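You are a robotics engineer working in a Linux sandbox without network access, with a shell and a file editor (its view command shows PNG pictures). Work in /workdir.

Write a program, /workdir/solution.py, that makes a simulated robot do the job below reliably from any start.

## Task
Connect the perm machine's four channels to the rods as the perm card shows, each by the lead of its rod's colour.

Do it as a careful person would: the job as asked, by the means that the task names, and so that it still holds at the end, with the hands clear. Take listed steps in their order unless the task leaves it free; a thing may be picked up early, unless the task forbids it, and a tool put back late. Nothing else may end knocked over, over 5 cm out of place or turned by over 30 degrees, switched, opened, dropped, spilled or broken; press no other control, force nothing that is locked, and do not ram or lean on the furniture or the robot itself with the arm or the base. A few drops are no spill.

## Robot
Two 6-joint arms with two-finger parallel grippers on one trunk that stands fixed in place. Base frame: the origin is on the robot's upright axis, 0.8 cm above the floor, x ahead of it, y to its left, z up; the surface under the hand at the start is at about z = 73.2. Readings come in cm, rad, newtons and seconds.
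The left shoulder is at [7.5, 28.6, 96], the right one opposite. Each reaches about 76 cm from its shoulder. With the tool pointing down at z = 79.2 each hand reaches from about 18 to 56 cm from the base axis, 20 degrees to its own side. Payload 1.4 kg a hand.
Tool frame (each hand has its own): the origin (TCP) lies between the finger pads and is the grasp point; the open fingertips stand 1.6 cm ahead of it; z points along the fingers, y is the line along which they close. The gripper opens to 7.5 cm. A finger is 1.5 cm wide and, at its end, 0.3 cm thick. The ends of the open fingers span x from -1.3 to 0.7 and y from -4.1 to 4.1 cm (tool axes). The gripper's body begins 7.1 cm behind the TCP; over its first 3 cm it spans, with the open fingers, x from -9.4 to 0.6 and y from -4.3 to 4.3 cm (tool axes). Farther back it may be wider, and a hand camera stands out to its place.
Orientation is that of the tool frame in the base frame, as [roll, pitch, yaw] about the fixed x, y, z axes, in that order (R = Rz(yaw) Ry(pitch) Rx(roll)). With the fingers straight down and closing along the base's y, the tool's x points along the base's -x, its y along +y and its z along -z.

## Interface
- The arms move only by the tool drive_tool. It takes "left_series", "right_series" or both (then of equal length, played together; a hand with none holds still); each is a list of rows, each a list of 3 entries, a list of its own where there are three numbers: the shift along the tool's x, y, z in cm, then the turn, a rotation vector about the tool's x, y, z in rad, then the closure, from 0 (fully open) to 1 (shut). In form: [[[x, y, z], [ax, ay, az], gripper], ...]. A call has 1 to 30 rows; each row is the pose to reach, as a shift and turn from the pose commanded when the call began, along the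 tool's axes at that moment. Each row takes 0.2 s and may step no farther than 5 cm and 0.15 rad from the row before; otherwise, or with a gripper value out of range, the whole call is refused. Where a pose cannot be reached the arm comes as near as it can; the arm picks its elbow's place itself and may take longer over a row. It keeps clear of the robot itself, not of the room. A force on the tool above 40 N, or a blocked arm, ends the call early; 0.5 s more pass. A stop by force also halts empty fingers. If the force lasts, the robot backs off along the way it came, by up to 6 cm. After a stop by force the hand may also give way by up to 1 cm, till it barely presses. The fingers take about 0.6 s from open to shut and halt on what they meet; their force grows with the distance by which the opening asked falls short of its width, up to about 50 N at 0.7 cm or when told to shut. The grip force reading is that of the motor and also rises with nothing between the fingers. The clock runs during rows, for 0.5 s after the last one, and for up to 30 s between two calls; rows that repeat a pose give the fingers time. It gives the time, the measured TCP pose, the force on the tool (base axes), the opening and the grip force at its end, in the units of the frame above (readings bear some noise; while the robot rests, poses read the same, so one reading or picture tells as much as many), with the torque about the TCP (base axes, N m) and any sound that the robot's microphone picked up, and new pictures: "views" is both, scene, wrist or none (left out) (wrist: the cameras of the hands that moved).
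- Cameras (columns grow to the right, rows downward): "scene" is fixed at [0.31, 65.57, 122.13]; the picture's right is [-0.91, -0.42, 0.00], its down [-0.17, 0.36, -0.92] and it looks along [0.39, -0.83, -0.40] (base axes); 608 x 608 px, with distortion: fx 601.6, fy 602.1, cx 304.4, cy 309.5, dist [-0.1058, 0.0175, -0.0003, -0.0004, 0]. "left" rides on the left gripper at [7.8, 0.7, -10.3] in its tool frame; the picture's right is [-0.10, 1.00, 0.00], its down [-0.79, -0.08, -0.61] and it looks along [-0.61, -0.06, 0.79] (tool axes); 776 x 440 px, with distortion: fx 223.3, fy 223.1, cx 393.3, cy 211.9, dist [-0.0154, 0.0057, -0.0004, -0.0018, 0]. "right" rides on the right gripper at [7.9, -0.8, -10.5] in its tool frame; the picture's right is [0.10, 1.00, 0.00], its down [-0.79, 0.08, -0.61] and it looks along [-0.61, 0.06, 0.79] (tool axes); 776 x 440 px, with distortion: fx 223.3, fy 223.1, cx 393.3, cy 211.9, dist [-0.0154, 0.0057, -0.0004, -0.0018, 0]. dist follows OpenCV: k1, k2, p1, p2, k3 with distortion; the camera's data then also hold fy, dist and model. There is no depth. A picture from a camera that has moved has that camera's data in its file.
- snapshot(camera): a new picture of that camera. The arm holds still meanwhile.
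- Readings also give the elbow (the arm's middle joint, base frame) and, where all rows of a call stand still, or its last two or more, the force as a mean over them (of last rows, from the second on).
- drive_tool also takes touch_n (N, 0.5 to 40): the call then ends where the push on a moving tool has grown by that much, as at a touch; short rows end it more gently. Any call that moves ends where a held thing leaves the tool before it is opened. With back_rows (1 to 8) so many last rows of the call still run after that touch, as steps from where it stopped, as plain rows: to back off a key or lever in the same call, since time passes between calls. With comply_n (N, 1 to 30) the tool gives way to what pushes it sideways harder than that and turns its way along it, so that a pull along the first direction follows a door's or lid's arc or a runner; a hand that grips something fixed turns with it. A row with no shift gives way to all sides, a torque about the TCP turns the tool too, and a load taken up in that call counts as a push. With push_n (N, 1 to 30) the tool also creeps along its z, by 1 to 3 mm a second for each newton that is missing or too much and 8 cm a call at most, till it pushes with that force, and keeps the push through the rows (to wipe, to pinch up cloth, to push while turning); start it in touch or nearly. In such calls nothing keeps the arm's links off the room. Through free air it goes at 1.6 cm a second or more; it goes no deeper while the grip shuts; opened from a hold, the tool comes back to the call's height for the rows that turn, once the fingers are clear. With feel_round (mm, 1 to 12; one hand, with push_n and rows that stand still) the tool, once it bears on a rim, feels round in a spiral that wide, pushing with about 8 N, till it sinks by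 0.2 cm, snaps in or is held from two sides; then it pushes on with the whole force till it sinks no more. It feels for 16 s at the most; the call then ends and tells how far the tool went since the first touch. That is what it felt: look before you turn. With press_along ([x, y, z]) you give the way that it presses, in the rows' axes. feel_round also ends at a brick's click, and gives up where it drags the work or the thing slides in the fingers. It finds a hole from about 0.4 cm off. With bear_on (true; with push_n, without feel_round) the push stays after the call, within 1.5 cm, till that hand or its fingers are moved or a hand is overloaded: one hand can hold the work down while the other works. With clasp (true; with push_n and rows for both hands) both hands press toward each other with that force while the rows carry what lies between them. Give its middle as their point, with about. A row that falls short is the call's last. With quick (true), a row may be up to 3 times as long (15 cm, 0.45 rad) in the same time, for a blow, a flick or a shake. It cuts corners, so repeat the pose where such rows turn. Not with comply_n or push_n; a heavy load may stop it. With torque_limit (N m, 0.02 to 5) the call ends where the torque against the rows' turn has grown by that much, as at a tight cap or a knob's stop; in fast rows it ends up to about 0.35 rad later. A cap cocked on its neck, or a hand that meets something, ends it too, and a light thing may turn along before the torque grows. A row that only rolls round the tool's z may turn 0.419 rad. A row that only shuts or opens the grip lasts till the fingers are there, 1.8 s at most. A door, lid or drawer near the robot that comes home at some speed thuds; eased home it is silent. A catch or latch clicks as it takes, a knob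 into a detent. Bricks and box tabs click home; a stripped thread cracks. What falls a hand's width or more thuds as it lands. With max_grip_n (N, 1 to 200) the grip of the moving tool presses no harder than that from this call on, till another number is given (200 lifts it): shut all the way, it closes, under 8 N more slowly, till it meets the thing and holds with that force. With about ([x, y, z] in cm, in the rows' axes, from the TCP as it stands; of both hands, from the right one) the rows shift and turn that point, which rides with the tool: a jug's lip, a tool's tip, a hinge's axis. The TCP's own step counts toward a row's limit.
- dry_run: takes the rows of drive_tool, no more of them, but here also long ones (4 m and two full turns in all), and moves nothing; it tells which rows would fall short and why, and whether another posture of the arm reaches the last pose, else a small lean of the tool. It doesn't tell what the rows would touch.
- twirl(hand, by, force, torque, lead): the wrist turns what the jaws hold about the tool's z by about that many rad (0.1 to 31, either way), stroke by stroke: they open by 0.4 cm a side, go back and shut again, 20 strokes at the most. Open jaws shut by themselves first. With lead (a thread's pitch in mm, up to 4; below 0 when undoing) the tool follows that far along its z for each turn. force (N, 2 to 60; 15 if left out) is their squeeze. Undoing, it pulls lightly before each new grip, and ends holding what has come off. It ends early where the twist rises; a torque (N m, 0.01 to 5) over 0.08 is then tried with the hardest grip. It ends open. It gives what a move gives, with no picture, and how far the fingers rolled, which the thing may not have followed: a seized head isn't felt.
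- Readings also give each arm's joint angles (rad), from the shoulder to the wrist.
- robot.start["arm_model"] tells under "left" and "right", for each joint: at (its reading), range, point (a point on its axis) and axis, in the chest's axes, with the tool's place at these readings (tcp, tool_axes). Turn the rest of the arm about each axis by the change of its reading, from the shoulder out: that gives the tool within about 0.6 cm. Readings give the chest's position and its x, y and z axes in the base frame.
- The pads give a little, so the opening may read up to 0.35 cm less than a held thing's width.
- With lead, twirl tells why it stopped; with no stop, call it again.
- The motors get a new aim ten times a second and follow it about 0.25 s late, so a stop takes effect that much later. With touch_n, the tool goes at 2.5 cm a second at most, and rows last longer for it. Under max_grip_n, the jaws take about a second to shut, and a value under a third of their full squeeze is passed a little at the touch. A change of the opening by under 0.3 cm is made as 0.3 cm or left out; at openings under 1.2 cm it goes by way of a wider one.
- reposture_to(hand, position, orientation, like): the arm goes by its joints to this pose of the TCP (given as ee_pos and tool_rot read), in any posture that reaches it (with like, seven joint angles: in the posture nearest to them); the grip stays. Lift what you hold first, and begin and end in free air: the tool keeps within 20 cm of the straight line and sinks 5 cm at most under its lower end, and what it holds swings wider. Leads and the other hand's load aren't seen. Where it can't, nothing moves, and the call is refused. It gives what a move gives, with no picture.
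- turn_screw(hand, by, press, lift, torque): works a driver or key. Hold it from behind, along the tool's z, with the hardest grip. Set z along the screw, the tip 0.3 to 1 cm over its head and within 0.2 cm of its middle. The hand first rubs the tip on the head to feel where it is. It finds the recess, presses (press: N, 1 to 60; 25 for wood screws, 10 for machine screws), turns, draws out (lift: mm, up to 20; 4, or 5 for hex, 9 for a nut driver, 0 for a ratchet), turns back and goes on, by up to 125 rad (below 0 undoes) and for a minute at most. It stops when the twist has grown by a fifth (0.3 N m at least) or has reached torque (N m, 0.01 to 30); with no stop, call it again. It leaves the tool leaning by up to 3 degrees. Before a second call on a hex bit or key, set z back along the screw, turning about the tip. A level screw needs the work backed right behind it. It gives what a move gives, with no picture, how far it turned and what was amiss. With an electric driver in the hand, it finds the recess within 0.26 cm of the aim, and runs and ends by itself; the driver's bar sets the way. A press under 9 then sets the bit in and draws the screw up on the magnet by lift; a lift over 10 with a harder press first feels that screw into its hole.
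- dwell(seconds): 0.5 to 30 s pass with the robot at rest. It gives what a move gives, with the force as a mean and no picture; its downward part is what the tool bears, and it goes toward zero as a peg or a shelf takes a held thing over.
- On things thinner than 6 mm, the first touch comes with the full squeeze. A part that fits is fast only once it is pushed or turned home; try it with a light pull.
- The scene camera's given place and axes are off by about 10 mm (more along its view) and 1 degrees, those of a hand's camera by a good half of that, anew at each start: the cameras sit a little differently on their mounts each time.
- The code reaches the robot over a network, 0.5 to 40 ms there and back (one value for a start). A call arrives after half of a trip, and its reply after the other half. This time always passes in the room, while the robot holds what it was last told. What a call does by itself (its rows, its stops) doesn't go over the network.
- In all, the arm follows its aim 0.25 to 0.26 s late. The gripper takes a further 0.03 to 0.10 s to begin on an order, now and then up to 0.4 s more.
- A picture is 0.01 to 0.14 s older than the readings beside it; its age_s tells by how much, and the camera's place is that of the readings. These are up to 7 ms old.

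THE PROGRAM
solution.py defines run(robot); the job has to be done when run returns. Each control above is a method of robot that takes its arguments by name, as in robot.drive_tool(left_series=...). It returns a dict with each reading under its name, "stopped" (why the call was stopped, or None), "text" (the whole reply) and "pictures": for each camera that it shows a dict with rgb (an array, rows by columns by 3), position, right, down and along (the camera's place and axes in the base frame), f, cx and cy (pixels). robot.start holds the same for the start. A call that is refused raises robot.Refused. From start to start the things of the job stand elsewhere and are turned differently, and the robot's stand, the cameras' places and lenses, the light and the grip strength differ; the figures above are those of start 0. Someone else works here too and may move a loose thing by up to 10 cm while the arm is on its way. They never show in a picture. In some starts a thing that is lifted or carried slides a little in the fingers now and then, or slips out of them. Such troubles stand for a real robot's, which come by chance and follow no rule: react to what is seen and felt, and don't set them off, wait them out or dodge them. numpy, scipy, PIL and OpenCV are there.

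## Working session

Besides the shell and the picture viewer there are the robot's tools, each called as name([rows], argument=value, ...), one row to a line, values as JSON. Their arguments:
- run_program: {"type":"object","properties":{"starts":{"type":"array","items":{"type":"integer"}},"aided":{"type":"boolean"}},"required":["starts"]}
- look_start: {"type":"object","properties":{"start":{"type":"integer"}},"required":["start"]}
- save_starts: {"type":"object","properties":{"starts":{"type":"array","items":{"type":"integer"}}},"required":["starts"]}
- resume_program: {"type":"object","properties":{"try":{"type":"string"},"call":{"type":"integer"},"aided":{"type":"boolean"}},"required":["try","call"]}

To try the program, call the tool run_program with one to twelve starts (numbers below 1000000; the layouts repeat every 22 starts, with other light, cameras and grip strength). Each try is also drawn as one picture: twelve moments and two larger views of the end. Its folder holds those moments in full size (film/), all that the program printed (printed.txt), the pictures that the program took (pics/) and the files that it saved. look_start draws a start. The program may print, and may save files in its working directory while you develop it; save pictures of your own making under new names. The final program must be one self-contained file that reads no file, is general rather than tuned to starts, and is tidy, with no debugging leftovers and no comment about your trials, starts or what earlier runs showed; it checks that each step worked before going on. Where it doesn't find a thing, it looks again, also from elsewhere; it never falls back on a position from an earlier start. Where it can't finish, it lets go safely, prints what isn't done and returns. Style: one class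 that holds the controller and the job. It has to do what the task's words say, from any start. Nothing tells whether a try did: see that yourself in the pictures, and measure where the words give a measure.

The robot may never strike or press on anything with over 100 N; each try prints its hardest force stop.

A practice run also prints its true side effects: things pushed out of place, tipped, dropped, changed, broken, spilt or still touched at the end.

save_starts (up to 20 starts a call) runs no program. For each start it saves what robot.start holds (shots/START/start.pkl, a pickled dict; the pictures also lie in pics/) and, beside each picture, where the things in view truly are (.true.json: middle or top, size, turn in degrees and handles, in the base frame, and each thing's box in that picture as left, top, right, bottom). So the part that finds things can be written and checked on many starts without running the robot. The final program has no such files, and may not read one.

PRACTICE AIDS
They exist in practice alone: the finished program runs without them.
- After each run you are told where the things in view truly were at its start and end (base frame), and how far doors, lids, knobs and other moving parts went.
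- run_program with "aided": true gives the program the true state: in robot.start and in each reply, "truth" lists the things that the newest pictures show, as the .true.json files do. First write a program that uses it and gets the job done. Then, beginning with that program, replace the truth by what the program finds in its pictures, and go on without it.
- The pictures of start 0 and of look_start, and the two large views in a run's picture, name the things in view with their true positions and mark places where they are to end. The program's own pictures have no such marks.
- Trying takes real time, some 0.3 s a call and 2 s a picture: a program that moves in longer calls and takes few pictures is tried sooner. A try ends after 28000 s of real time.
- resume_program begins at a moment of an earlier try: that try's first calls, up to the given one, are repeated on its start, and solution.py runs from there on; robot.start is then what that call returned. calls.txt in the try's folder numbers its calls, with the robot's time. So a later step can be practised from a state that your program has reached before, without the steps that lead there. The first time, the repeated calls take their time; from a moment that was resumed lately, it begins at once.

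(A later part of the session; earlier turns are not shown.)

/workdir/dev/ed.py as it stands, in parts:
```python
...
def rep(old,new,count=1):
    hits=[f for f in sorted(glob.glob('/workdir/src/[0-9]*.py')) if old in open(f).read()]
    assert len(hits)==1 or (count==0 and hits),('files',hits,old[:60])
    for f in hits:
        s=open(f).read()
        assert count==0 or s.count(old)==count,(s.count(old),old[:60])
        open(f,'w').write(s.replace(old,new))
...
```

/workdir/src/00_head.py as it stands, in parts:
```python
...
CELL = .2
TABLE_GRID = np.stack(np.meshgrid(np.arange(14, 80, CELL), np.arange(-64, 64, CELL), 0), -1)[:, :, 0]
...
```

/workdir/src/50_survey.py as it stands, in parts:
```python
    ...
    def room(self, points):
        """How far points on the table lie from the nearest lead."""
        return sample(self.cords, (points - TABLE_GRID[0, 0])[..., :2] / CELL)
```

```bash
cd /workdir; cat src/70_handle.py src/80_job.py; cat dev/mk.py dev/wrap.py dev/ed.py dev/off.py dev/t14.py dev/u.py
```

```text
    # ------------------------------------------------------------------ handling a plug

    def settle(self, hand, pose, back, tolerance):
        """Slide to a pose; where friction leaves the hand off it, draw back and aim off by as much."""
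        aim = pose
        for again in (True, True, False):
            if not self.slide(hand, aim, 3.5):
                raise Trouble("the hand was stopped on its way")
            miss = self.hand_pose(hand)[0] - pose[0]
            self.note("settle", miss @ level(pose)[1])  #D
            if not again or (abs(miss @ level(pose)[1]) < tolerance).all():
                return
            aim = shifted(aim, -.6 * np.clip(miss, -.5, .5))
            self.slide(hand, shifted(aim, back), hold=1, learn=False)

    def finger_place(self, shot, hold):
        """A shift of the hold that keeps the fingertips off the cords beside the plug."""
        lowest = min(place(hold, FINGER[[0, 2]]), key=lambda point: point[2])
        camera = compose(invert(level(self.pose("plug"))), self.camera(shot))
        cords = sum(shot.masks.values())
        body = np.int32(self.project(shot, self.camera(shot, "plug"), PLUG_BODY * 1.15).round())
        cv2.fillConvexPoly(cords, cv2.convexHull(body), 0)
        sweep = lattice(lowest[0] + np.linspace(-.4, .4, 5), (-1.5, -1.25, -1, 1, 1.25, 1.5), [-.45])
        blocked, along = min((sample(cords, self.project(shot, camera, sweep + [x, 0, 0])).mean() + .03 * abs(x), x)
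                             for x in (0, -.4, .3))
        self.note("finger place", blocked, along)  #D
        return np.array([along, 0, 0]) if blocked < .04 else np.array([0, 0, .33])

    def pick(self, hand, plug, hold):
        """Take a lying plug, looking at it again on the way down."""
        self.arms[hand].closure = 1 - GRASP_OPENING / FULL_OPENING
        if not self.travel(hand, shifted(compose(level(plug.pose), hold), 6 * UP)):
            raise Trouble("the hand didn't get over the plug")
        shot = self.observe(hand)
        seen = [new for new in self.spot_plugs(shot, [plug.colour]) if norm(new.pose[0] - plug.pose[0]) < 2.5]
        if not seen:
            raise Trouble("the plug isn't where it was")
        pose = seen[0].pose
        if seen[0].sure < plug.sure and pose[1][:, 0] @ plug.pose[1][:, 0] < 0:
            pose = compose(pose, (np.zeros(3), axes_of(np.pi)))
        if pose[1][:, 0] @ plug.pose[1][:, 0] < .9:
            raise Trouble("the plug has turned")
        self.assume_pose("plug", level(pose), LYING_SPREAD)
        self.accept(self.fit(shot, "plug"))
        hold = shifted(hold, self.finger_place(shot, hold))
        if not self.slide(hand, shifted(compose(level(self.pose("plug")), hold), 2 * UP)):
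            raise Trouble("the hand can't get down to the plug")
        shot = self.observe(hand)
        if not self.accept(self.fit(shot, "plug"), .5):
            raise Trouble("the plug doesn't show between the fingers")
        self.note("plug", self.state[SLOTS["plug"]])  #D
        self.settle(hand, compose(level(self.pose("plug")), hold), 1.6 * UP, (.3, .3, .14))
        self.take_hold(hand)
        self.slide(hand, shifted(self.hand_pose(hand), 4 * UP), hold=2)
        self.check_hold(self.observe(hand))

    def take_hold(self, hand):
        """Shut the fingers on the plug between them."""
        self.set_opening(hand, 0, 5)
        self.note("width", self.opening(hand), self.reading[hand + "_finger_force"])  #D
        if abs(self.opening(hand) - HELD_OPENING) > .2:
            raise Trouble("the fingers didn't shut on the plug alone")
        origin, axes = compose(invert(self.hand_pose(hand)), self.pose("plug"))
        yaw = np.pi * (axes[1, 1] < 0)
        pitch = np.arctan2(-axes[2, 0], np.cos(yaw) * axes[0, 0])
        self.assume("held", [origin[0], 0, origin[2], yaw, pitch, 0], [.2, .06, .2, .015, .05, .015])
        self.holding = hand

    def check_hold(self, shot):
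        """Measure how the plug lies in the fingers, as it may have slid."""
        if self.opening(shot.hand) < HELD_OPENING - .4:
            self.holding = None
            raise Trouble("the plug slipped out of the fingers")
        self.loosen("held", [.05, .015, .05, .008, .02, .003])
        result = self.fit(shot, "held")
        self.note("held", result.count, result.match, result.surprise, getattr(result, "state", self.state)[SLOTS["held"]], self.opening(shot.hand))  #D
        if self.accept(result, .6, 12):
            return
        self.loosen("held", [.3, .02, .3, .01, .12, .01])
        result = self.fit(shot, "held", radii=WIDE_SEARCH)
        self.note("held again", result.count, result.match, result.surprise, getattr(result, "state", self.state)[SLOTS["held"]])  #D
        self.accept(result, .5)

    def put_down(self, hand, spot):
        """Lay the held plug on the table and lift the hand off it."""
        target = compose(spot, invert(self.pose("held")))
        lowest = place(target, self.hand_points(HELD_OPENING))[:, 2].min() - self.state[TABLE]
        target = shifted(target, max(.05, .15 - lowest) * UP)
        if not (self.travel(hand, shifted(target, 2 * UP), 0) and self.slide(hand, target, 3.5)):
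            raise Trouble("the plug didn't get to its spot")
        self.let_go(hand)

    def let_go(self, hand, back=0.):
        self.set_opening(hand, GRASP_OPENING)
        self.holding = None
        pose = self.hand_pose(hand)
        self.slide(hand, shifted(pose, level(pose)[1] @ [-back, 0, 4]), hold=0)

    # ------------------------------------------------------------------ plugging in

    def pin_place(self, hand, socket):
        """Where the held plug's tip is from the mouth of a socket: depth, left and up."""
        tip = place(self.hand_pose(hand), place(self.pose("held"), PIN_TIP))
        return place(invert(self.pose(socket[0])), tip) - SOCKETS[socket[1]]

    def aim(self, socket, depth, aside=(0, 0)):
        plug = compose(self.socket_pose(socket, depth), (np.array([0, *aside]), np.eye(3)))
        return compose(plug, invert(self.pose("held")))

    def refind_unit(self, shot, unit):
        """Make sure of a unit that may have been moved."""
        if unit in shot.units:
            return True
        self.loosen(unit, [2, 2, .05, .1, .01, .01])
        return self.track_unit(shot, unit) or self.search_unit(shot, unit)

    def line_up(self, hand, socket, aside):
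        """Bring the held plug's tip to just before a socket."""
        depth = -3.5
        if norm(self.pin_place(hand, socket)) > 4 and not self.travel(hand, shifted(self.aim(socket, depth), 2.5 * UP)):
            raise Trouble("the plug didn't get to its socket")
        for _ in range(8):
            shot = self.observe(hand)
            self.check_hold(shot)
            if not self.refind_unit(shot, socket[0]):
                raise Trouble(f"the {socket[0]} doesn't show")
            tip = self.pin_place(hand, socket)
            self.note("line up", tip)  #D
            miss = norm(tip[1:] - aside)
            if tip[0] > -.8 and miss < .16:
                return
            if self.clearance(place(self.aim(socket, HOME_DEPTH), self.hand_points(HELD_OPENING))) < 0:
                raise Trouble("the plug lies badly in the fingers")
            depth = -.45 if -2.6 < tip[0] < -1 and miss < .8 else -1.8
            move = self.travel if norm(tip) > 7 else self.slide
            if not move(hand, self.aim(socket, depth, aside)):
                raise Trouble("the plug didn't get to its socket")
        if miss > .4:
            raise Trouble("the plug doesn't line up with its socket")

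    def press(self, hand, socket, force, rock, rest, circle=0., rows=12):
        """Push the plug along its socket while rocking it about the pin, or circling with the tip."""
        arm, motors = self.arms[hand], self.motors(hand)
        depth = self.pin_place(hand, socket)[0]
        seat = self.socket_pose(socket, depth + .1 * np.sign(force))
        seat = np.array([*seat[0][:2], rest[0][2]]), axes_of(heading(seat) - heading(rest)) @ rest[1]
        pivot = PIN_TIP - [max(depth, 0) / 2, 0, 0]
        loads = np.linspace(arm.load, force * self.push_torques(hand, motors, socket), 6)[np.minimum(np.arange(rows) + 1, 5)]
        path = []
        for row, arm.load in enumerate(loads, 1):
            round_way = np.array([0, np.cos(row * np.pi / 3), np.sin(row * np.pi / 3)]) * min(1, (rows - row) / 3)
            lean = turn(np.radians(rock) * round_way)
            plug = compose(seat, (pivot - lean @ pivot + circle * round_way, lean))
            motors = self.reach(hand, compose(plug, invert(self.pose("held"))), motors, 0)
            if motors is None:
                raise Trouble("the arm can't push any farther")
            path.append(motors)
        self.follow(hand, path, 1, False, loads / STIFFNESS)

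    def gauge(self, hand, socket, camera):
        """The pin's depth, with the unit free to have gone along with the plug since `camera` was seen."""
        shot = self.look(hand)
        self.check_hold(shot)
        unit = socket[0]
        for pose in (compose(self.camera(shot), invert(camera)), self.pose(unit)):
            self.assume_pose(unit, pose, [.6, .3, .3, .04, .04, .03])
            if self.track_unit(shot, unit):
                break
        self.note("gauge", self.pin_place(hand, socket), "unit", self.state[SLOTS[unit]][:3], np.degrees(self.state[SLOTS[unit]][3:]), "F", self.reading[hand + "_force"])  #D
        return self.pin_place(hand, socket)[0], self.camera(shot, unit)

    def push_home(self, hand, socket, aside):
        """Work the lined-up plug in until it snaps; if it won't, draw it out again."""
        unit = socket[0]
        rest, standing = self.socket_pose(socket, HOME_DEPTH), self.state[SLOTS[unit]].copy()
        self.slide(hand, self.aim(socket, .35, aside), 1.5, 1, False)
        camera = self.camera(SimpleNamespace(hand=hand, angles=self.true_angles(hand) - self.joint_error(hand, self.state)), unit)
        earlier, depth, home = len(self.sounds), 0, False
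        try:
            for force, circle in ((4, 0), (4, .15), (5, .3)):
                self.press(hand, socket, force, 1.5, rest, circle)
                depth, camera = self.gauge(hand, socket, camera)
                if depth > .25:
                    break
            for force, rock in ((8, 2), (12, 2.5), (15, 2.5), (18, 2.5), (20, 3), (22, 3), (24, 3.5), (26, 3.5)):
                if depth < (.05 if force < 10 else .3):
                    break
                self.note("press", force)  #D
                self.press(hand, socket, force, rock, rest)
                home = "snap" in self.sounds[earlier:]
                depth, camera = self.gauge(hand, socket, camera)
                if home:
                    self.press(hand, socket, min(force, 14), 1, rest, rows=6)
                    break
            self.press(hand, socket, 0, 0, rest, rows=6)
            for force in (3, 5, 7, 9, 11):
                if home or depth < .3:
                    break
                self.press(hand, socket, -force, 2, rest)
                depth, camera = self.gauge(hand, socket, camera)
        finally:
            if self.arms[hand].load.any():
                self.arms[hand].load = np.zeros(6)
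                self.drive(hand, np.linspace(self.arms[hand].command, self.motors(hand), 5)[1:])
            standing[[0, 1, 3]] = self.state[SLOTS[unit]][[0, 1, 3]]
            self.assume(unit, standing, [.6, .6, .08, .04, .012, .01])
        return home

    def plug_in(self, hand, socket):
        for aside in ((0, 0), (0, .2), (0, -.2)):
            self.line_up(hand, socket, aside)
            self.mark("lined up")  #D
            if self.push_home(hand, socket, aside):
                self.let_go(hand, 1.5)
                self.seated[socket] = self.colour
                return
            self.slide(hand, self.aim(socket, -2), 3)
        raise Trouble("the plug didn't go home")

    # ------------------------------------------------------------------ the job

    def recover(self, step):
        """After a step has failed, lay down what the hand holds and lift the hand clear."""
        hand = step.hand
        if self.holding == hand and self.opening(hand) > HELD_OPENING - .4:
            step.plug.pose = compose(self.hand_pose(hand), self.pose("held"))
            spot = self.staging(hand, step.hold, step.plug, step.socket)[1]
            try:
                if spot:
                    return self.put_down(hand, spot)
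            except Trouble:
                pass
        self.let_go(hand)

    def work(self):
        self.survey()
        self.wire()

    def wire(self):
        for _ in range(40):
            self.mark("step")  #D
            colours = [colour for colour in self.card if self.open_sockets(colour)]
            if not colours:
                break
            self.scan([colour for colour in colours if len(self.open_sockets(colour)) == 1] or colours)
            step = self.choose(colours)
            if step is None:
                self.note("NO STEP")  #D
                break
            self.note("STEP", step.key, step.socket, step.cost, step.plug.pose[0], step.spot and (step.spot[0], round(np.degrees(heading(step.spot)))))  #D
            self.attempts.append((step.key, step.plug.pose[0]))
            try:
                self.pick(step.hand, step.plug, step.hold)
                if step.direct:
                    self.plug_in(step.hand, step.socket)
                else:
                    self.put_down(step.hand, step.spot)
            except Trouble as trouble:
                self.note("TROUBLE", trouble)  #D
                self.recover(step)
        for hand in sorted(self.at_work):
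            self.park(hand)
        print("seated", len(self.seated), self.sounds)  #D


def run(robot):
    PermJob(robot).work()
"""mk.py final | mk.py EXP [rundir call]"""
import sys,glob,pickle,zlib,base64
src=''.join(open(f).read() for f in sorted(glob.glob('/workdir/src/[0-9]*.py')))
if sys.argv[1]=='final':
    out=''.join(l for l in src.splitlines(True) if not l.rstrip().endswith('#D'))
else:
    saved=None
    if len(sys.argv)>2:
        log=pickle.load(open(f'/workdir/runs/{sys.argv[2]}/log.pkl','rb'))
        saved=base64.b64encode(zlib.compress(pickle.dumps([e for e in log if e[0]=='mark' and e[1]==int(sys.argv[3])][-1][2])))
    exp='def experiment(job):\n    job.work()\n' if sys.argv[1]=='dev' else open(f'/workdir/dev/{sys.argv[1]}.py').read()
    out=src+open('/workdir/dev/wrap.py').read()+f'\n\nSAVED={saved!r}\n'+exp
compile(out,'s','exec'); open('/workdir/solution.py','w').write(out); print(len(out.splitlines()),'lines')


import pickle, copy, time, traceback
np.set_printoptions(precision=2, suppress=True, linewidth=200)


class Tap:
    def __init__(s, robot):
        s.r = robot; s.start = robot.start; s.Refused = robot.Refused; s.n = 0

    def __getattr__(s, name):
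        def call(**kw):
            s.n += 1
            return getattr(s.r, name)(**kw)
        return call


class Dev(PermJob):
    def __init__(s, robot, saved=None):
        s.log = []; s.text = []; s.npic = 0
        if saved:
            s.__dict__.update(saved); s.robot = Tap(robot); s.robot.n = saved['calls']
        else:
            super().__init__(Tap(robot))
        s.mark('start')

    def frozen(s):
        d = {k: v for k, v in s.__dict__.items() if k not in ('robot', 'log', 'text', 'npic')}
        d['reading'] = {k: v for k, v in s.reading.items() if k != 'pictures'}
        d['calls'] = s.robot.n
        return copy.deepcopy(d)

    def note(s, *a):
        s.text.append(f"[c{s.robot.n} p{s.npic - 1} {s.reading['time_s']:.0f}s] " + ' '.join(f'{x:.2f}' if isinstance(x, (float, np.floating)) else str(x) for x in a))

    def mark(s, tag):
        s.note('MARK', tag); s.log.append(('mark', s.robot.n, s.frozen()))

    def look(s, hand):
        shot = super().look(hand); s.npic += 1
        d = s.frozen(); d.pop('cords', None)
        s.log.append(('shot', s.robot.n, {k: v for k, v in shot.__dict__.items() if k not in ('rgb', 'smooth', 'masks')}, d))
        return shot

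    def take(s, reply):
        super().take(reply)
        if reply.get('stopped') or 'out of reach' in reply['text']:
            s.note('STOP', reply.get('stopped'), [k for k in reply if 'reach' in k])
        extra = {k: v for k, v in reply.items() if 'sound' in k or 'hear' in k}
        if extra: s.note('SOUND', extra)
        s.log.append(('move', s.robot.n, {k: v for k, v in reply.items() if k not in ('pictures',)},
                      {h: (a.command.copy(), a.sag.copy(), a.friction.copy()) for h, a in s.arms.items()}))

    def save(s):
        pickle.dump(s.log, open('log.pkl', 'wb')); open('notes.txt', 'w').write('\n'.join(s.text) + '\n')


def run(robot):
    job = Dev(robot, SAVED and pickle.loads(__import__('zlib').decompress(__import__('base64').b64decode(SAVED))))
    try:
        experiment(job)
    except Exception:
        job.note(traceback.format_exc()); print(traceback.format_exc()[-600:])
    finally:
        job.save()
import glob
def rep(old,new,count=1):
    hits=[f for f in sorted(glob.glob('/workdir/src/[0-9]*.py')) if old in open(f).read()]
    assert len(hits)==1 or (count==0 and hits),('files',hits,old[:60])
    for f in hits:
        s=open(f).read()
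        assert count==0 or s.count(old)==count,(s.count(old),old[:60])
        open(f,'w').write(s.replace(old,new))
def method(name,text):
    import re
    hits=[f for f in sorted(glob.glob('/workdir/src/[0-9]*.py')) if f'    def {name}(' in open(f).read()]
    assert len(hits)==1,(name,hits)
    s=open(hits[0]).read()
    m=re.search(r'(    @staticmethod\n)?    def '+name+r'\(.*?\n(?=    def |    @|    # ---|\Z)',s,re.S)
    open(hits[0],'w').write(s[:m.start()]+(text.strip('\n')+'\n\n' if text.strip() else '')+s[m.end():])
from u import *
import types,time
def module():
    m=types.ModuleType('sol'); exec(compile(''.join(open(f).read() for f in sorted(glob.glob('/workdir/src/[0-9]*.py'))),'sol','exec'),m.__dict__); return m
S=module()
class Fake:
    def __init__(s,start): s.start=start
    def snapshot(s,camera): return s.now
def overlay(job,shot,frame,state=None,k=4,pad=15):
    state=job.state if state is None else state
    P,n,t,_=job.outlines(shot,frame,state); uv=job.project(shot,job.camera(shot,frame,state),P)
    if not len(uv): uv=np.array([[388,200.]])
    x0,y0=np.maximum(uv.min(0)-pad,0).astype(int); x1,y1=(uv.max(0)+pad).astype(int)
    im=crop(np.clip(shot.rgb,0,255).astype(np.uint8),x0,y0,x1,y1,k)
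    for u in uv: cv2.circle(im,tuple(((u-[x0,y0]+.5)*k).astype(int)),1,(255,0,255),-1)
    return im[::-1,::-1]
class Run:
    def __init__(s,r,st='*'):
        s.dir=sorted(glob.glob(f'/workdir/runs/{r:03d}_start{st}'))[0]; s.log=pickle.load(open(s.dir+'/log.pkl','rb'))
        s.shots=[e for e in s.log if e[0]=='shot']; s.moves=[e for e in s.log if e[0]=='move']
        fs=[f for f in glob.glob(s.dir+'/pics/*.png') if 'scene' not in f]
        s.files=sorted(fs,key=lambda f:int(f.split('/')[-1].split('_')[0]))[-len(s.shots):]
    def rgb(s,i): return cv2.imread(s.files[i])[:,:,::-1]
    def at(s,i):
        _,n,meta,d=s.shots[i]; job=S.PermJob.__new__(S.PermJob); job.__dict__.update(pickle.loads(pickle.dumps(d)))
        job.robot=Fake(None); job.robot.now={'pictures':{meta['hand']:dict(rgb=s.rgb(i),f=meta['focal'][0],fy=meta['focal'][1],cx=meta['centre'][0],cy=meta['centre'][1],dist=meta['dist'])}}
        job.note=print; job.mark=print
        return job,job.look(meta['hand'])
    def show(s,idx,cols=6,box=None,k=2,name='a'):
        if box is None: sheet([lab(cv2.resize(s.rgb(i)[::-1,::-1],None,fx=k/4,fy=k/4,interpolation=cv2.INTER_AREA),i) for i in idx],cols,name)
        else: sheet([lab(crop(np.ascontiguousarray(s.rgb(i)[::-1,::-1]),*box,k),i) for i in idx],cols,name)
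NEAR=(310,180,470,320)
from off import *
def truth(s):
    T=[]
    for f in glob.glob(f'/workdir/shots/{s}/pics/*.true.json'):
        for t in json.load(open(f))['things']:
            if not any(t['name']==o['name'] and t['centre']==o['centre'] for o in T): T.append(t)
    return T
def fake(s):
    job=S.PermJob(Fake(pickle.load(open(f'/workdir/shots/{s}/start.pkl','rb')))); T=truth(s); job.note=print
    job.card=['blue','green','yellow','red']; job.rods=['green','red','blue','yellow']
    for t in T:
        u={'perm machine':'machine','perm rod holder':'holder'}.get(t['name'])
        if u:
            a=np.radians(t['yaw']+90); job.state[-1]=t['foot_top_z'][0]; job.assume(u,[t['centre'][0]-6*np.cos(a),t['centre'][1]-6*np.sin(a),0,a,0,0],np.zeros(6)); job.known.add(u)
    for t in T:
        if 'plug' in t['name']:
            c=t['name'].split()[0]; lead=[x for x in T if x['name']==c+' lead']; a=np.radians(t['yaw']+90)
            if lead and np.sin(a)*(t['centre'][1]-lead[0]['centre'][1])<0: a+=np.pi
            job.loose.append(S.SimpleNamespace(colour=c,pose=(np.array(t['centre']),S.axes_of(a)),quality=1,sure=2))
    job.cords=np.full(S.TABLE_GRID.shape[:2],5,np.float32)
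    return job
if __name__=='__main__':
  for s in range(22):
    job=fake(s); o=[]
    if len(job.known)<2: print(s,'unit missing'); continue
    for p in job.loose:
        st=[x for x in job.options(p.colour) if x.plug is p]
        b=min(st,key=lambda x:x.cost) if st else None
        o.append(f"{p.colour[0]}{p.pose[0][0]:.0f},{p.pose[0][1]:.0f}:"+('NONE' if b is None else b.hand[0].upper()+('d' if b.direct else 'r')+f'{b.cost:.1f}'))
    t=time.time(); c=job.choose(job.card)
    print(s,job.pose('machine')[0][:2].round(),job.pose('holder')[0][:2].round(),*o,c.key,round(time.time()-t,1),''.join(str(sum((job.serving_cost(h,(u,i))<99)*k for h,k in (('left',1),('right',2)))) for u in S.UNITS for i in range(4)))
import pickle,cv2,numpy as np,glob,json
from scipy.spatial.transform import Rotation as Rot
np.set_printoptions(precision=2, suppress=True, linewidth=160)
def load(r,s='*'):
    return pickle.load(open(glob.glob(f'/workdir/runs/{r:03d}_start{s}/log.pkl')[0],'rb'))
def pics(L,cams=('left','right','scene')):
    return [(i,c,p) for i,o in enumerate(L) for c,p in (o.get('pictures') or {}).items() if c in cams]
def sheet(ims,cols,name='a',size=None):
    if size: ims=[cv2.resize(i,size,interpolation=cv2.INTER_AREA if i.shape[1]>size[0] else cv2.INTER_CUBIC) for i in ims]
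    h=max(i.shape[0] for i in ims); w=max(i.shape[1] for i in ims)
    ims=[np.pad(i,((0,h-i.shape[0]),(0,w-i.shape[1]),(0,0))) for i in ims]
    ims+= [ims[0]*0]*(-len(ims)%cols)
    cv2.imwrite(f'/workdir/v/{name}.png',np.vstack([np.hstack(ims[i:i+cols]) for i in range(0,len(ims),cols)])[:,:,::-1])
def lab(im,t):
    im=np.ascontiguousarray(im).copy(); cv2.putText(im,str(t),(4,16),0,0.5,(0,0,0),3); cv2.putText(im,str(t),(4,16),0,0.5,(255,255,0),1); return im
def crop(im,x0,y0,x1,y1,k):
    return cv2.resize(im[y0:y1,x0:x1],None,fx=k,fy=k,interpolation=cv2.INTER_CUBIC)
```

View /workdir/start0/pics/000_scene.png

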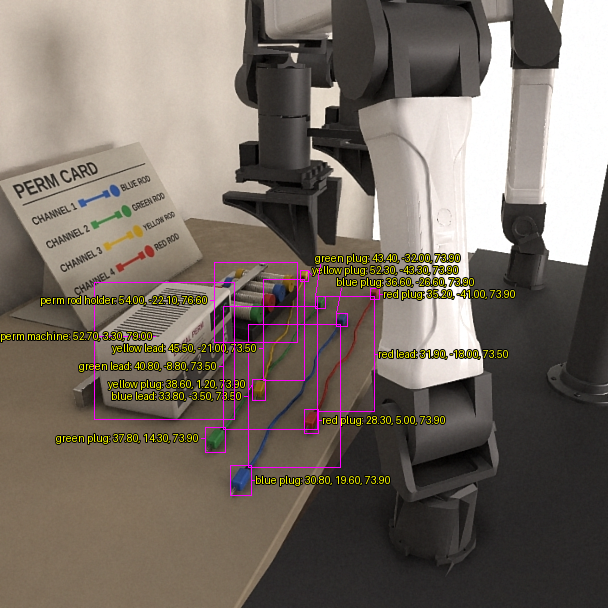

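```bash
cd /workdir/dev; python - <<'E'
from ed import *
rep("(points - TABLE_GRID[0, 0])[..., :2] / CELL","(points[..., :2] - TABLE_GRID[0, 0, :2]) / CELL")
E
time python t14.py
```

```text
0 [47.  2.] [ 48. -23.] r28,5:Rd0.4 r35,-41:Rd0.1 b31,20:Rd0.9 b37,-27:Rd0.1 y39,1:Rd0.8 y52,-43:Rr2.6 g38,14:Rd0.9 g43,-32:Rd0.6 ('green', 'right', 'direct') 0.5 33333222
1 [47.  7.] [ 50. -18.] r25,22:Rd0.6 r32,-24:Rr2.6 b30,18:Rd1.0 b37,-28:Rd0.1 y37,6:Rd0.8 y53,-37:Rr2.6 g34,24:Rd0.9 g45,-21:Rd0.5 ('green', 'right', 'direct') 0.4 33333222
2 [56.  1.] [ 53. -23.] r40,7:Rd0.3 r35,-39:Rd0.1 b53,23:Ld0.4 b40,-21:Rr2.6 y46,21:Rd0.4 y46,-24:Rr2.6 g47,14:Rd0.6 g47,-32:Rd0.5 ('green', 'right', 'direct') 0.4 33332222
3 [50.  8.] [ 50. -15.] r34,18:Rd0.6 r33,-28:Ld1.3 b30,33:Lr2.5 b36,-13:Rr2.6 y35,24:Rd0.7 y39,-22:Rr2.6 g42,25:Lr2.6 g46,-21:Rr3.2 ('green', 'left', 0, False) 1.1 13333322
4 unit missing
5 [50. 15.] [ 48. -10.] r32,18:Rd0.7 r40,-28:Rd1.2 b40,34:Ld0.7 b36,-13:Ld0.9 y41,18:Rd0.9 y45,-28:Rd1.0 g44,33:Lr2.7 g46,-13:NONE ('yellow', 'right', 'direct') 0.5 11333332
6 [48. 10.] [ 51. -15.] r32,6:Rd0.7 r44,-37:Rd0.8 b32,31:Lr2.5 b40,-15:Rr2.6 y36,20:Rd0.8 y44,-25:Rr2.9 g46,25:Lr3.0 g47,-21:Rr3.1 ('yellow', 'right', 'direct') 0.4 33333322
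7 [48.  2.] [ 49. -23.] r31,7:Rd0.5 r31,-39:Rd0.1 b39,21:Rd0.9 b36,-25:Rr2.6 y50,20:Lr2.8 y40,-25:Rr2.6 g43,25:Lr2.6 g45,-21:Rr4.4 ('green', 'left', 0, False) 0.8 33332222
8 unit missing
9 [52.  4.] [ 50. -19.] r37,12:Rd0.4 r36,-34:Rd0.2 b33,21:Rd0.8 b34,-25:Rr2.6 y38,26:Rd1.1 y40,-20:Rr2.6 g42,22:Rd0.8 g46,-24:Rd1.2 ('green', 'right', 'direct') 0.4 33333222
10 [52. -1.] [ 52. -23.] r35,4:Rd0.3 r40,-42:Rd0.1 b44,20:Ld0.4 b48,-26:Rd1.9 y44,12:Rd0.6 y38,-33:Rr2.6 g47,22:Lr2.7 g46,-24:Rr4.2 ('blue', 'left', 'direct') 0.5 33332222
11 [52. 11.] [ 54. -12.] r34,31:Ld0.4 r33,-16:Ld0.7 b43,27:Ld0.7 b38,-20:Rr2.6 y44,14:Rd0.9 y54,-32:Rd1.2 g44,34:Ld0.3 g51,-12:NONE ('green', 'left', 'direct') 0.4 13333322
12 [47. -1.] [ 46. -27.] r31,13:Rd0.4 r27,-34:Rr2.6 b34,21:Rd0.8 b30,-25:Rr2.6 y38,14:Rd0.6 y37,-33:Rd0.1 g41,11:Rd0.8 g40,-35:Rd0.5 ('green', 'right', 'direct') 0.4 33332222
13 [56. -6.] [ 53. -30.] r40,10:Rd0.2 r34,-36:Rd0.0 b47,11:Rd0.5 b40,-35:Rd0.1 y49,-6:Rd1.3 y57,-52:NONE g52,6:Lr3.2 g46,-40:Rd0.5 ('green', 'right', 'direct') 0.4 33322222
14 [52.  4.] [ 55. -19.] r31,10:Rd0.4 r35,-37:Rd0.1 b39,22:Rd1.3 b40,-25:Rr2.6 y40,8:Rd0.6 y52,-37:Rd0.5 g44,22:Lr2.6 g44,-24:Rd0.2 ('green', 'right', 'direct') 0.4 33332222
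15 [49. -3.] [ 48. -26.] r33,11:Rd0.3 r31,-35:Rd0.1 b41,16:Rd0.7 b36,-29:Rd0.1 y42,9:Rd0.8 y38,-36:Rd0.1 g34,25:Rd0.9 g43,-21:Rr2.8 ('green', 'right', 'direct') 0.4 33332222
16 [49. -5.] [ 46. -30.] r31,-3:Rd0.3 r31,-49:Rd0.1 b33,19:Rd0.6 b27,-27:Rr2.6 y40,-0:Rd0.5 y45,-47:Rr2.7 g44,13:Rd2.1 g39,-33:Rr2.7 ('yellow', 'right', 'direct') 0.4 33332222
17 [54.  4.] [ 54. -22.] r36,6:Rd0.4 r41,-41:Rd0.1 b40,28:Lr2.5 b41,-19:Rr2.6 y45,15:Rd0.6 y43,-32:Rd0.6 g49,16:Rd1.1 g49,-30:Rr2.9 ('green', 'right', 'direct') 0.4 33332222
18 [48. 14.] [ 47. -10.] r32,19:Rd0.8 r29,-28:Ld0.8 b37,34:Ld0.3 b34,-13:Ld0.9 y39,17:Ld0.3 y46,-25:Rr2.6 g42,24:Lr2.7 g42,-22:Ld1.2 ('yellow', 'left', 'direct') 0.4 11333332
19 unit missing
20 [46.  2.] [ 48. -23.] r28,1:Rd0.5 r34,-45:Rd0.1 b40,22:Rd1.5 b34,-24:Rr2.6 y36,8:Rd0.7 y37,-38:Rd0.1 g41,6:Lr3.2 g48,-40:Rr2.6 ('yellow', 'right', 'direct') 0.4 33332222
21 unit missing
real	0m26.113s
user	0m25.547s
sys	0m0.171s
```

```bash
cd /workdir/dev; python mk.py dev
```

```text
1295 lines
```

run_program(starts=[0,2])

```text
start 0: the program ran to its end; ended at 1824 s after 933 calls; force stops 1, the hardest at 40 N; side effects: none; picture: runs/011_start0/film.png
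truly, at the start (base frame, cm): red lead middle [31.9, -18.0, 73.5]; red plug middle [28.3, 5.0, 73.9], turned -171.0 degrees; red plug middle [35.2, -41.0, 73.9], turned -171.0 degrees; blue lead middle [33.8, -3.5, 73.5]; blue plug middle [30.8, 19.6, 73.9], turned -173.0 degrees; blue plug middle [36.6, -26.6, 73.9], turned -173.0 degrees; yellow lead middle [45.5, -21.0, 73.5]; yellow plug middle [38.6, 1.2, 73.9], turned -163.0 degrees; yellow plug middle [52.3, -43.3, 73.9], turned -163.0 degrees; green lead middle [40.8, -8.8, 73.5]; green plug middle [37.8, 14.3, 73.9], turned -173.0 degrees; green plug middle [43.4, -32.0, 73.9], turned -173.0 degrees; perm machine middle [52.7, 3.3, 79.0], turned -81.0 degrees; perm rod holder middle [54.0, -22.1, 76.6], turned -85.0 degrees
truly, at the end (base frame, cm): red lead middle [36.1, -11.9, 75.0]; red plug middle [47.3, -5.2, 77.3], turned 101.0 degrees; red plug middle [48.6, -20.3, 77.5], turned -86.0 degrees; blue lead middle [38.6, -9.0, 75.1]; blue plug middle [44.6, 8.9, 77.4], turned 101.0 degrees; blue plug middle [48.9, -25.0, 77.4], turned -86.0 degrees; yellow lead middle [44.1, -26.1, 74.1]; yellow plug middle [44.2, -4.6, 73.9], turned 11.0 degrees; yellow plug middle [48.7, -34.2, 74.6], turned -69.0 degrees; green lead middle [43.6, -7.6, 75.0]; green plug middle [45.5, 4.2, 77.4], turned 101.0 degrees; green plug middle [48.2, -15.5, 77.5], turned -86.0 degrees
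seated 6 snapsnapsnapsnapsnapsnap

start 2: the program ran to its end; ended at 1345 s after 676 calls; force stops 0; side effects: none; picture: runs/011_start2/film.png
truly, at the start (base frame, cm): red lead middle [37.6, -15.9, 73.9]; red plug middle [40.0, 7.2, 74.3], turned 174.0 degrees; red plug middle [35.0, -39.1, 74.3], turned 174.0 degrees; blue lead middle [46.6, 1.0, 73.9]; blue plug middle [53.3, 23.3, 74.3], turned 164.0 degrees; blue plug middle [39.8, -21.2, 74.3], turned 164.0 degrees; yellow lead middle [44.5, -1.3, 74.1]; yellow plug middle [45.7, 20.9, 74.3], turned 154.0 degrees; yellow plug middle [45.5, -23.7, 74.4], turned 164.0 degrees; green lead middle [47.9, -9.1, 74.0]; green plug middle [47.1, 14.0, 74.4], turned -172.0 degrees; green plug middle [46.8, -32.4, 74.3], turned 179.0 degrees; perm rod holder middle [58.9, -23.6, 77.0], turned -92.0 degrees; perm machine middle [62.4, 0.7, 79.5], turned -90.0 degrees
truly, at the end (base frame, cm): red lead middle [38.6, -15.5, 73.9]; red plug middle [38.1, 7.5, 74.3], turned -171.0 degrees; red plug middle [37.0, -38.8, 74.3], turned 177.0 degrees; blue lead middle [45.7, -8.8, 75.9]; blue plug middle [55.1, 7.9, 77.8], turned 91.0 degrees; blue plug middle [53.9, -25.5, 77.9], turned -96.0 degrees; yellow lead middle [44.6, -16.3, 75.6]; yellow plug middle [55.1, -1.7, 77.8], turned 90.0 degrees; yellow plug middle [53.5, -30.3, 77.8], turned -95.0 degrees; green lead middle [44.9, -8.6, 75.7]; green plug middle [55.1, 3.1, 77.8], turned 90.0 degrees; green plug middle [54.8, -16.0, 77.8], turned -95.0 degrees
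seated 6 snapsnapsnapsnapsnapsnap
```

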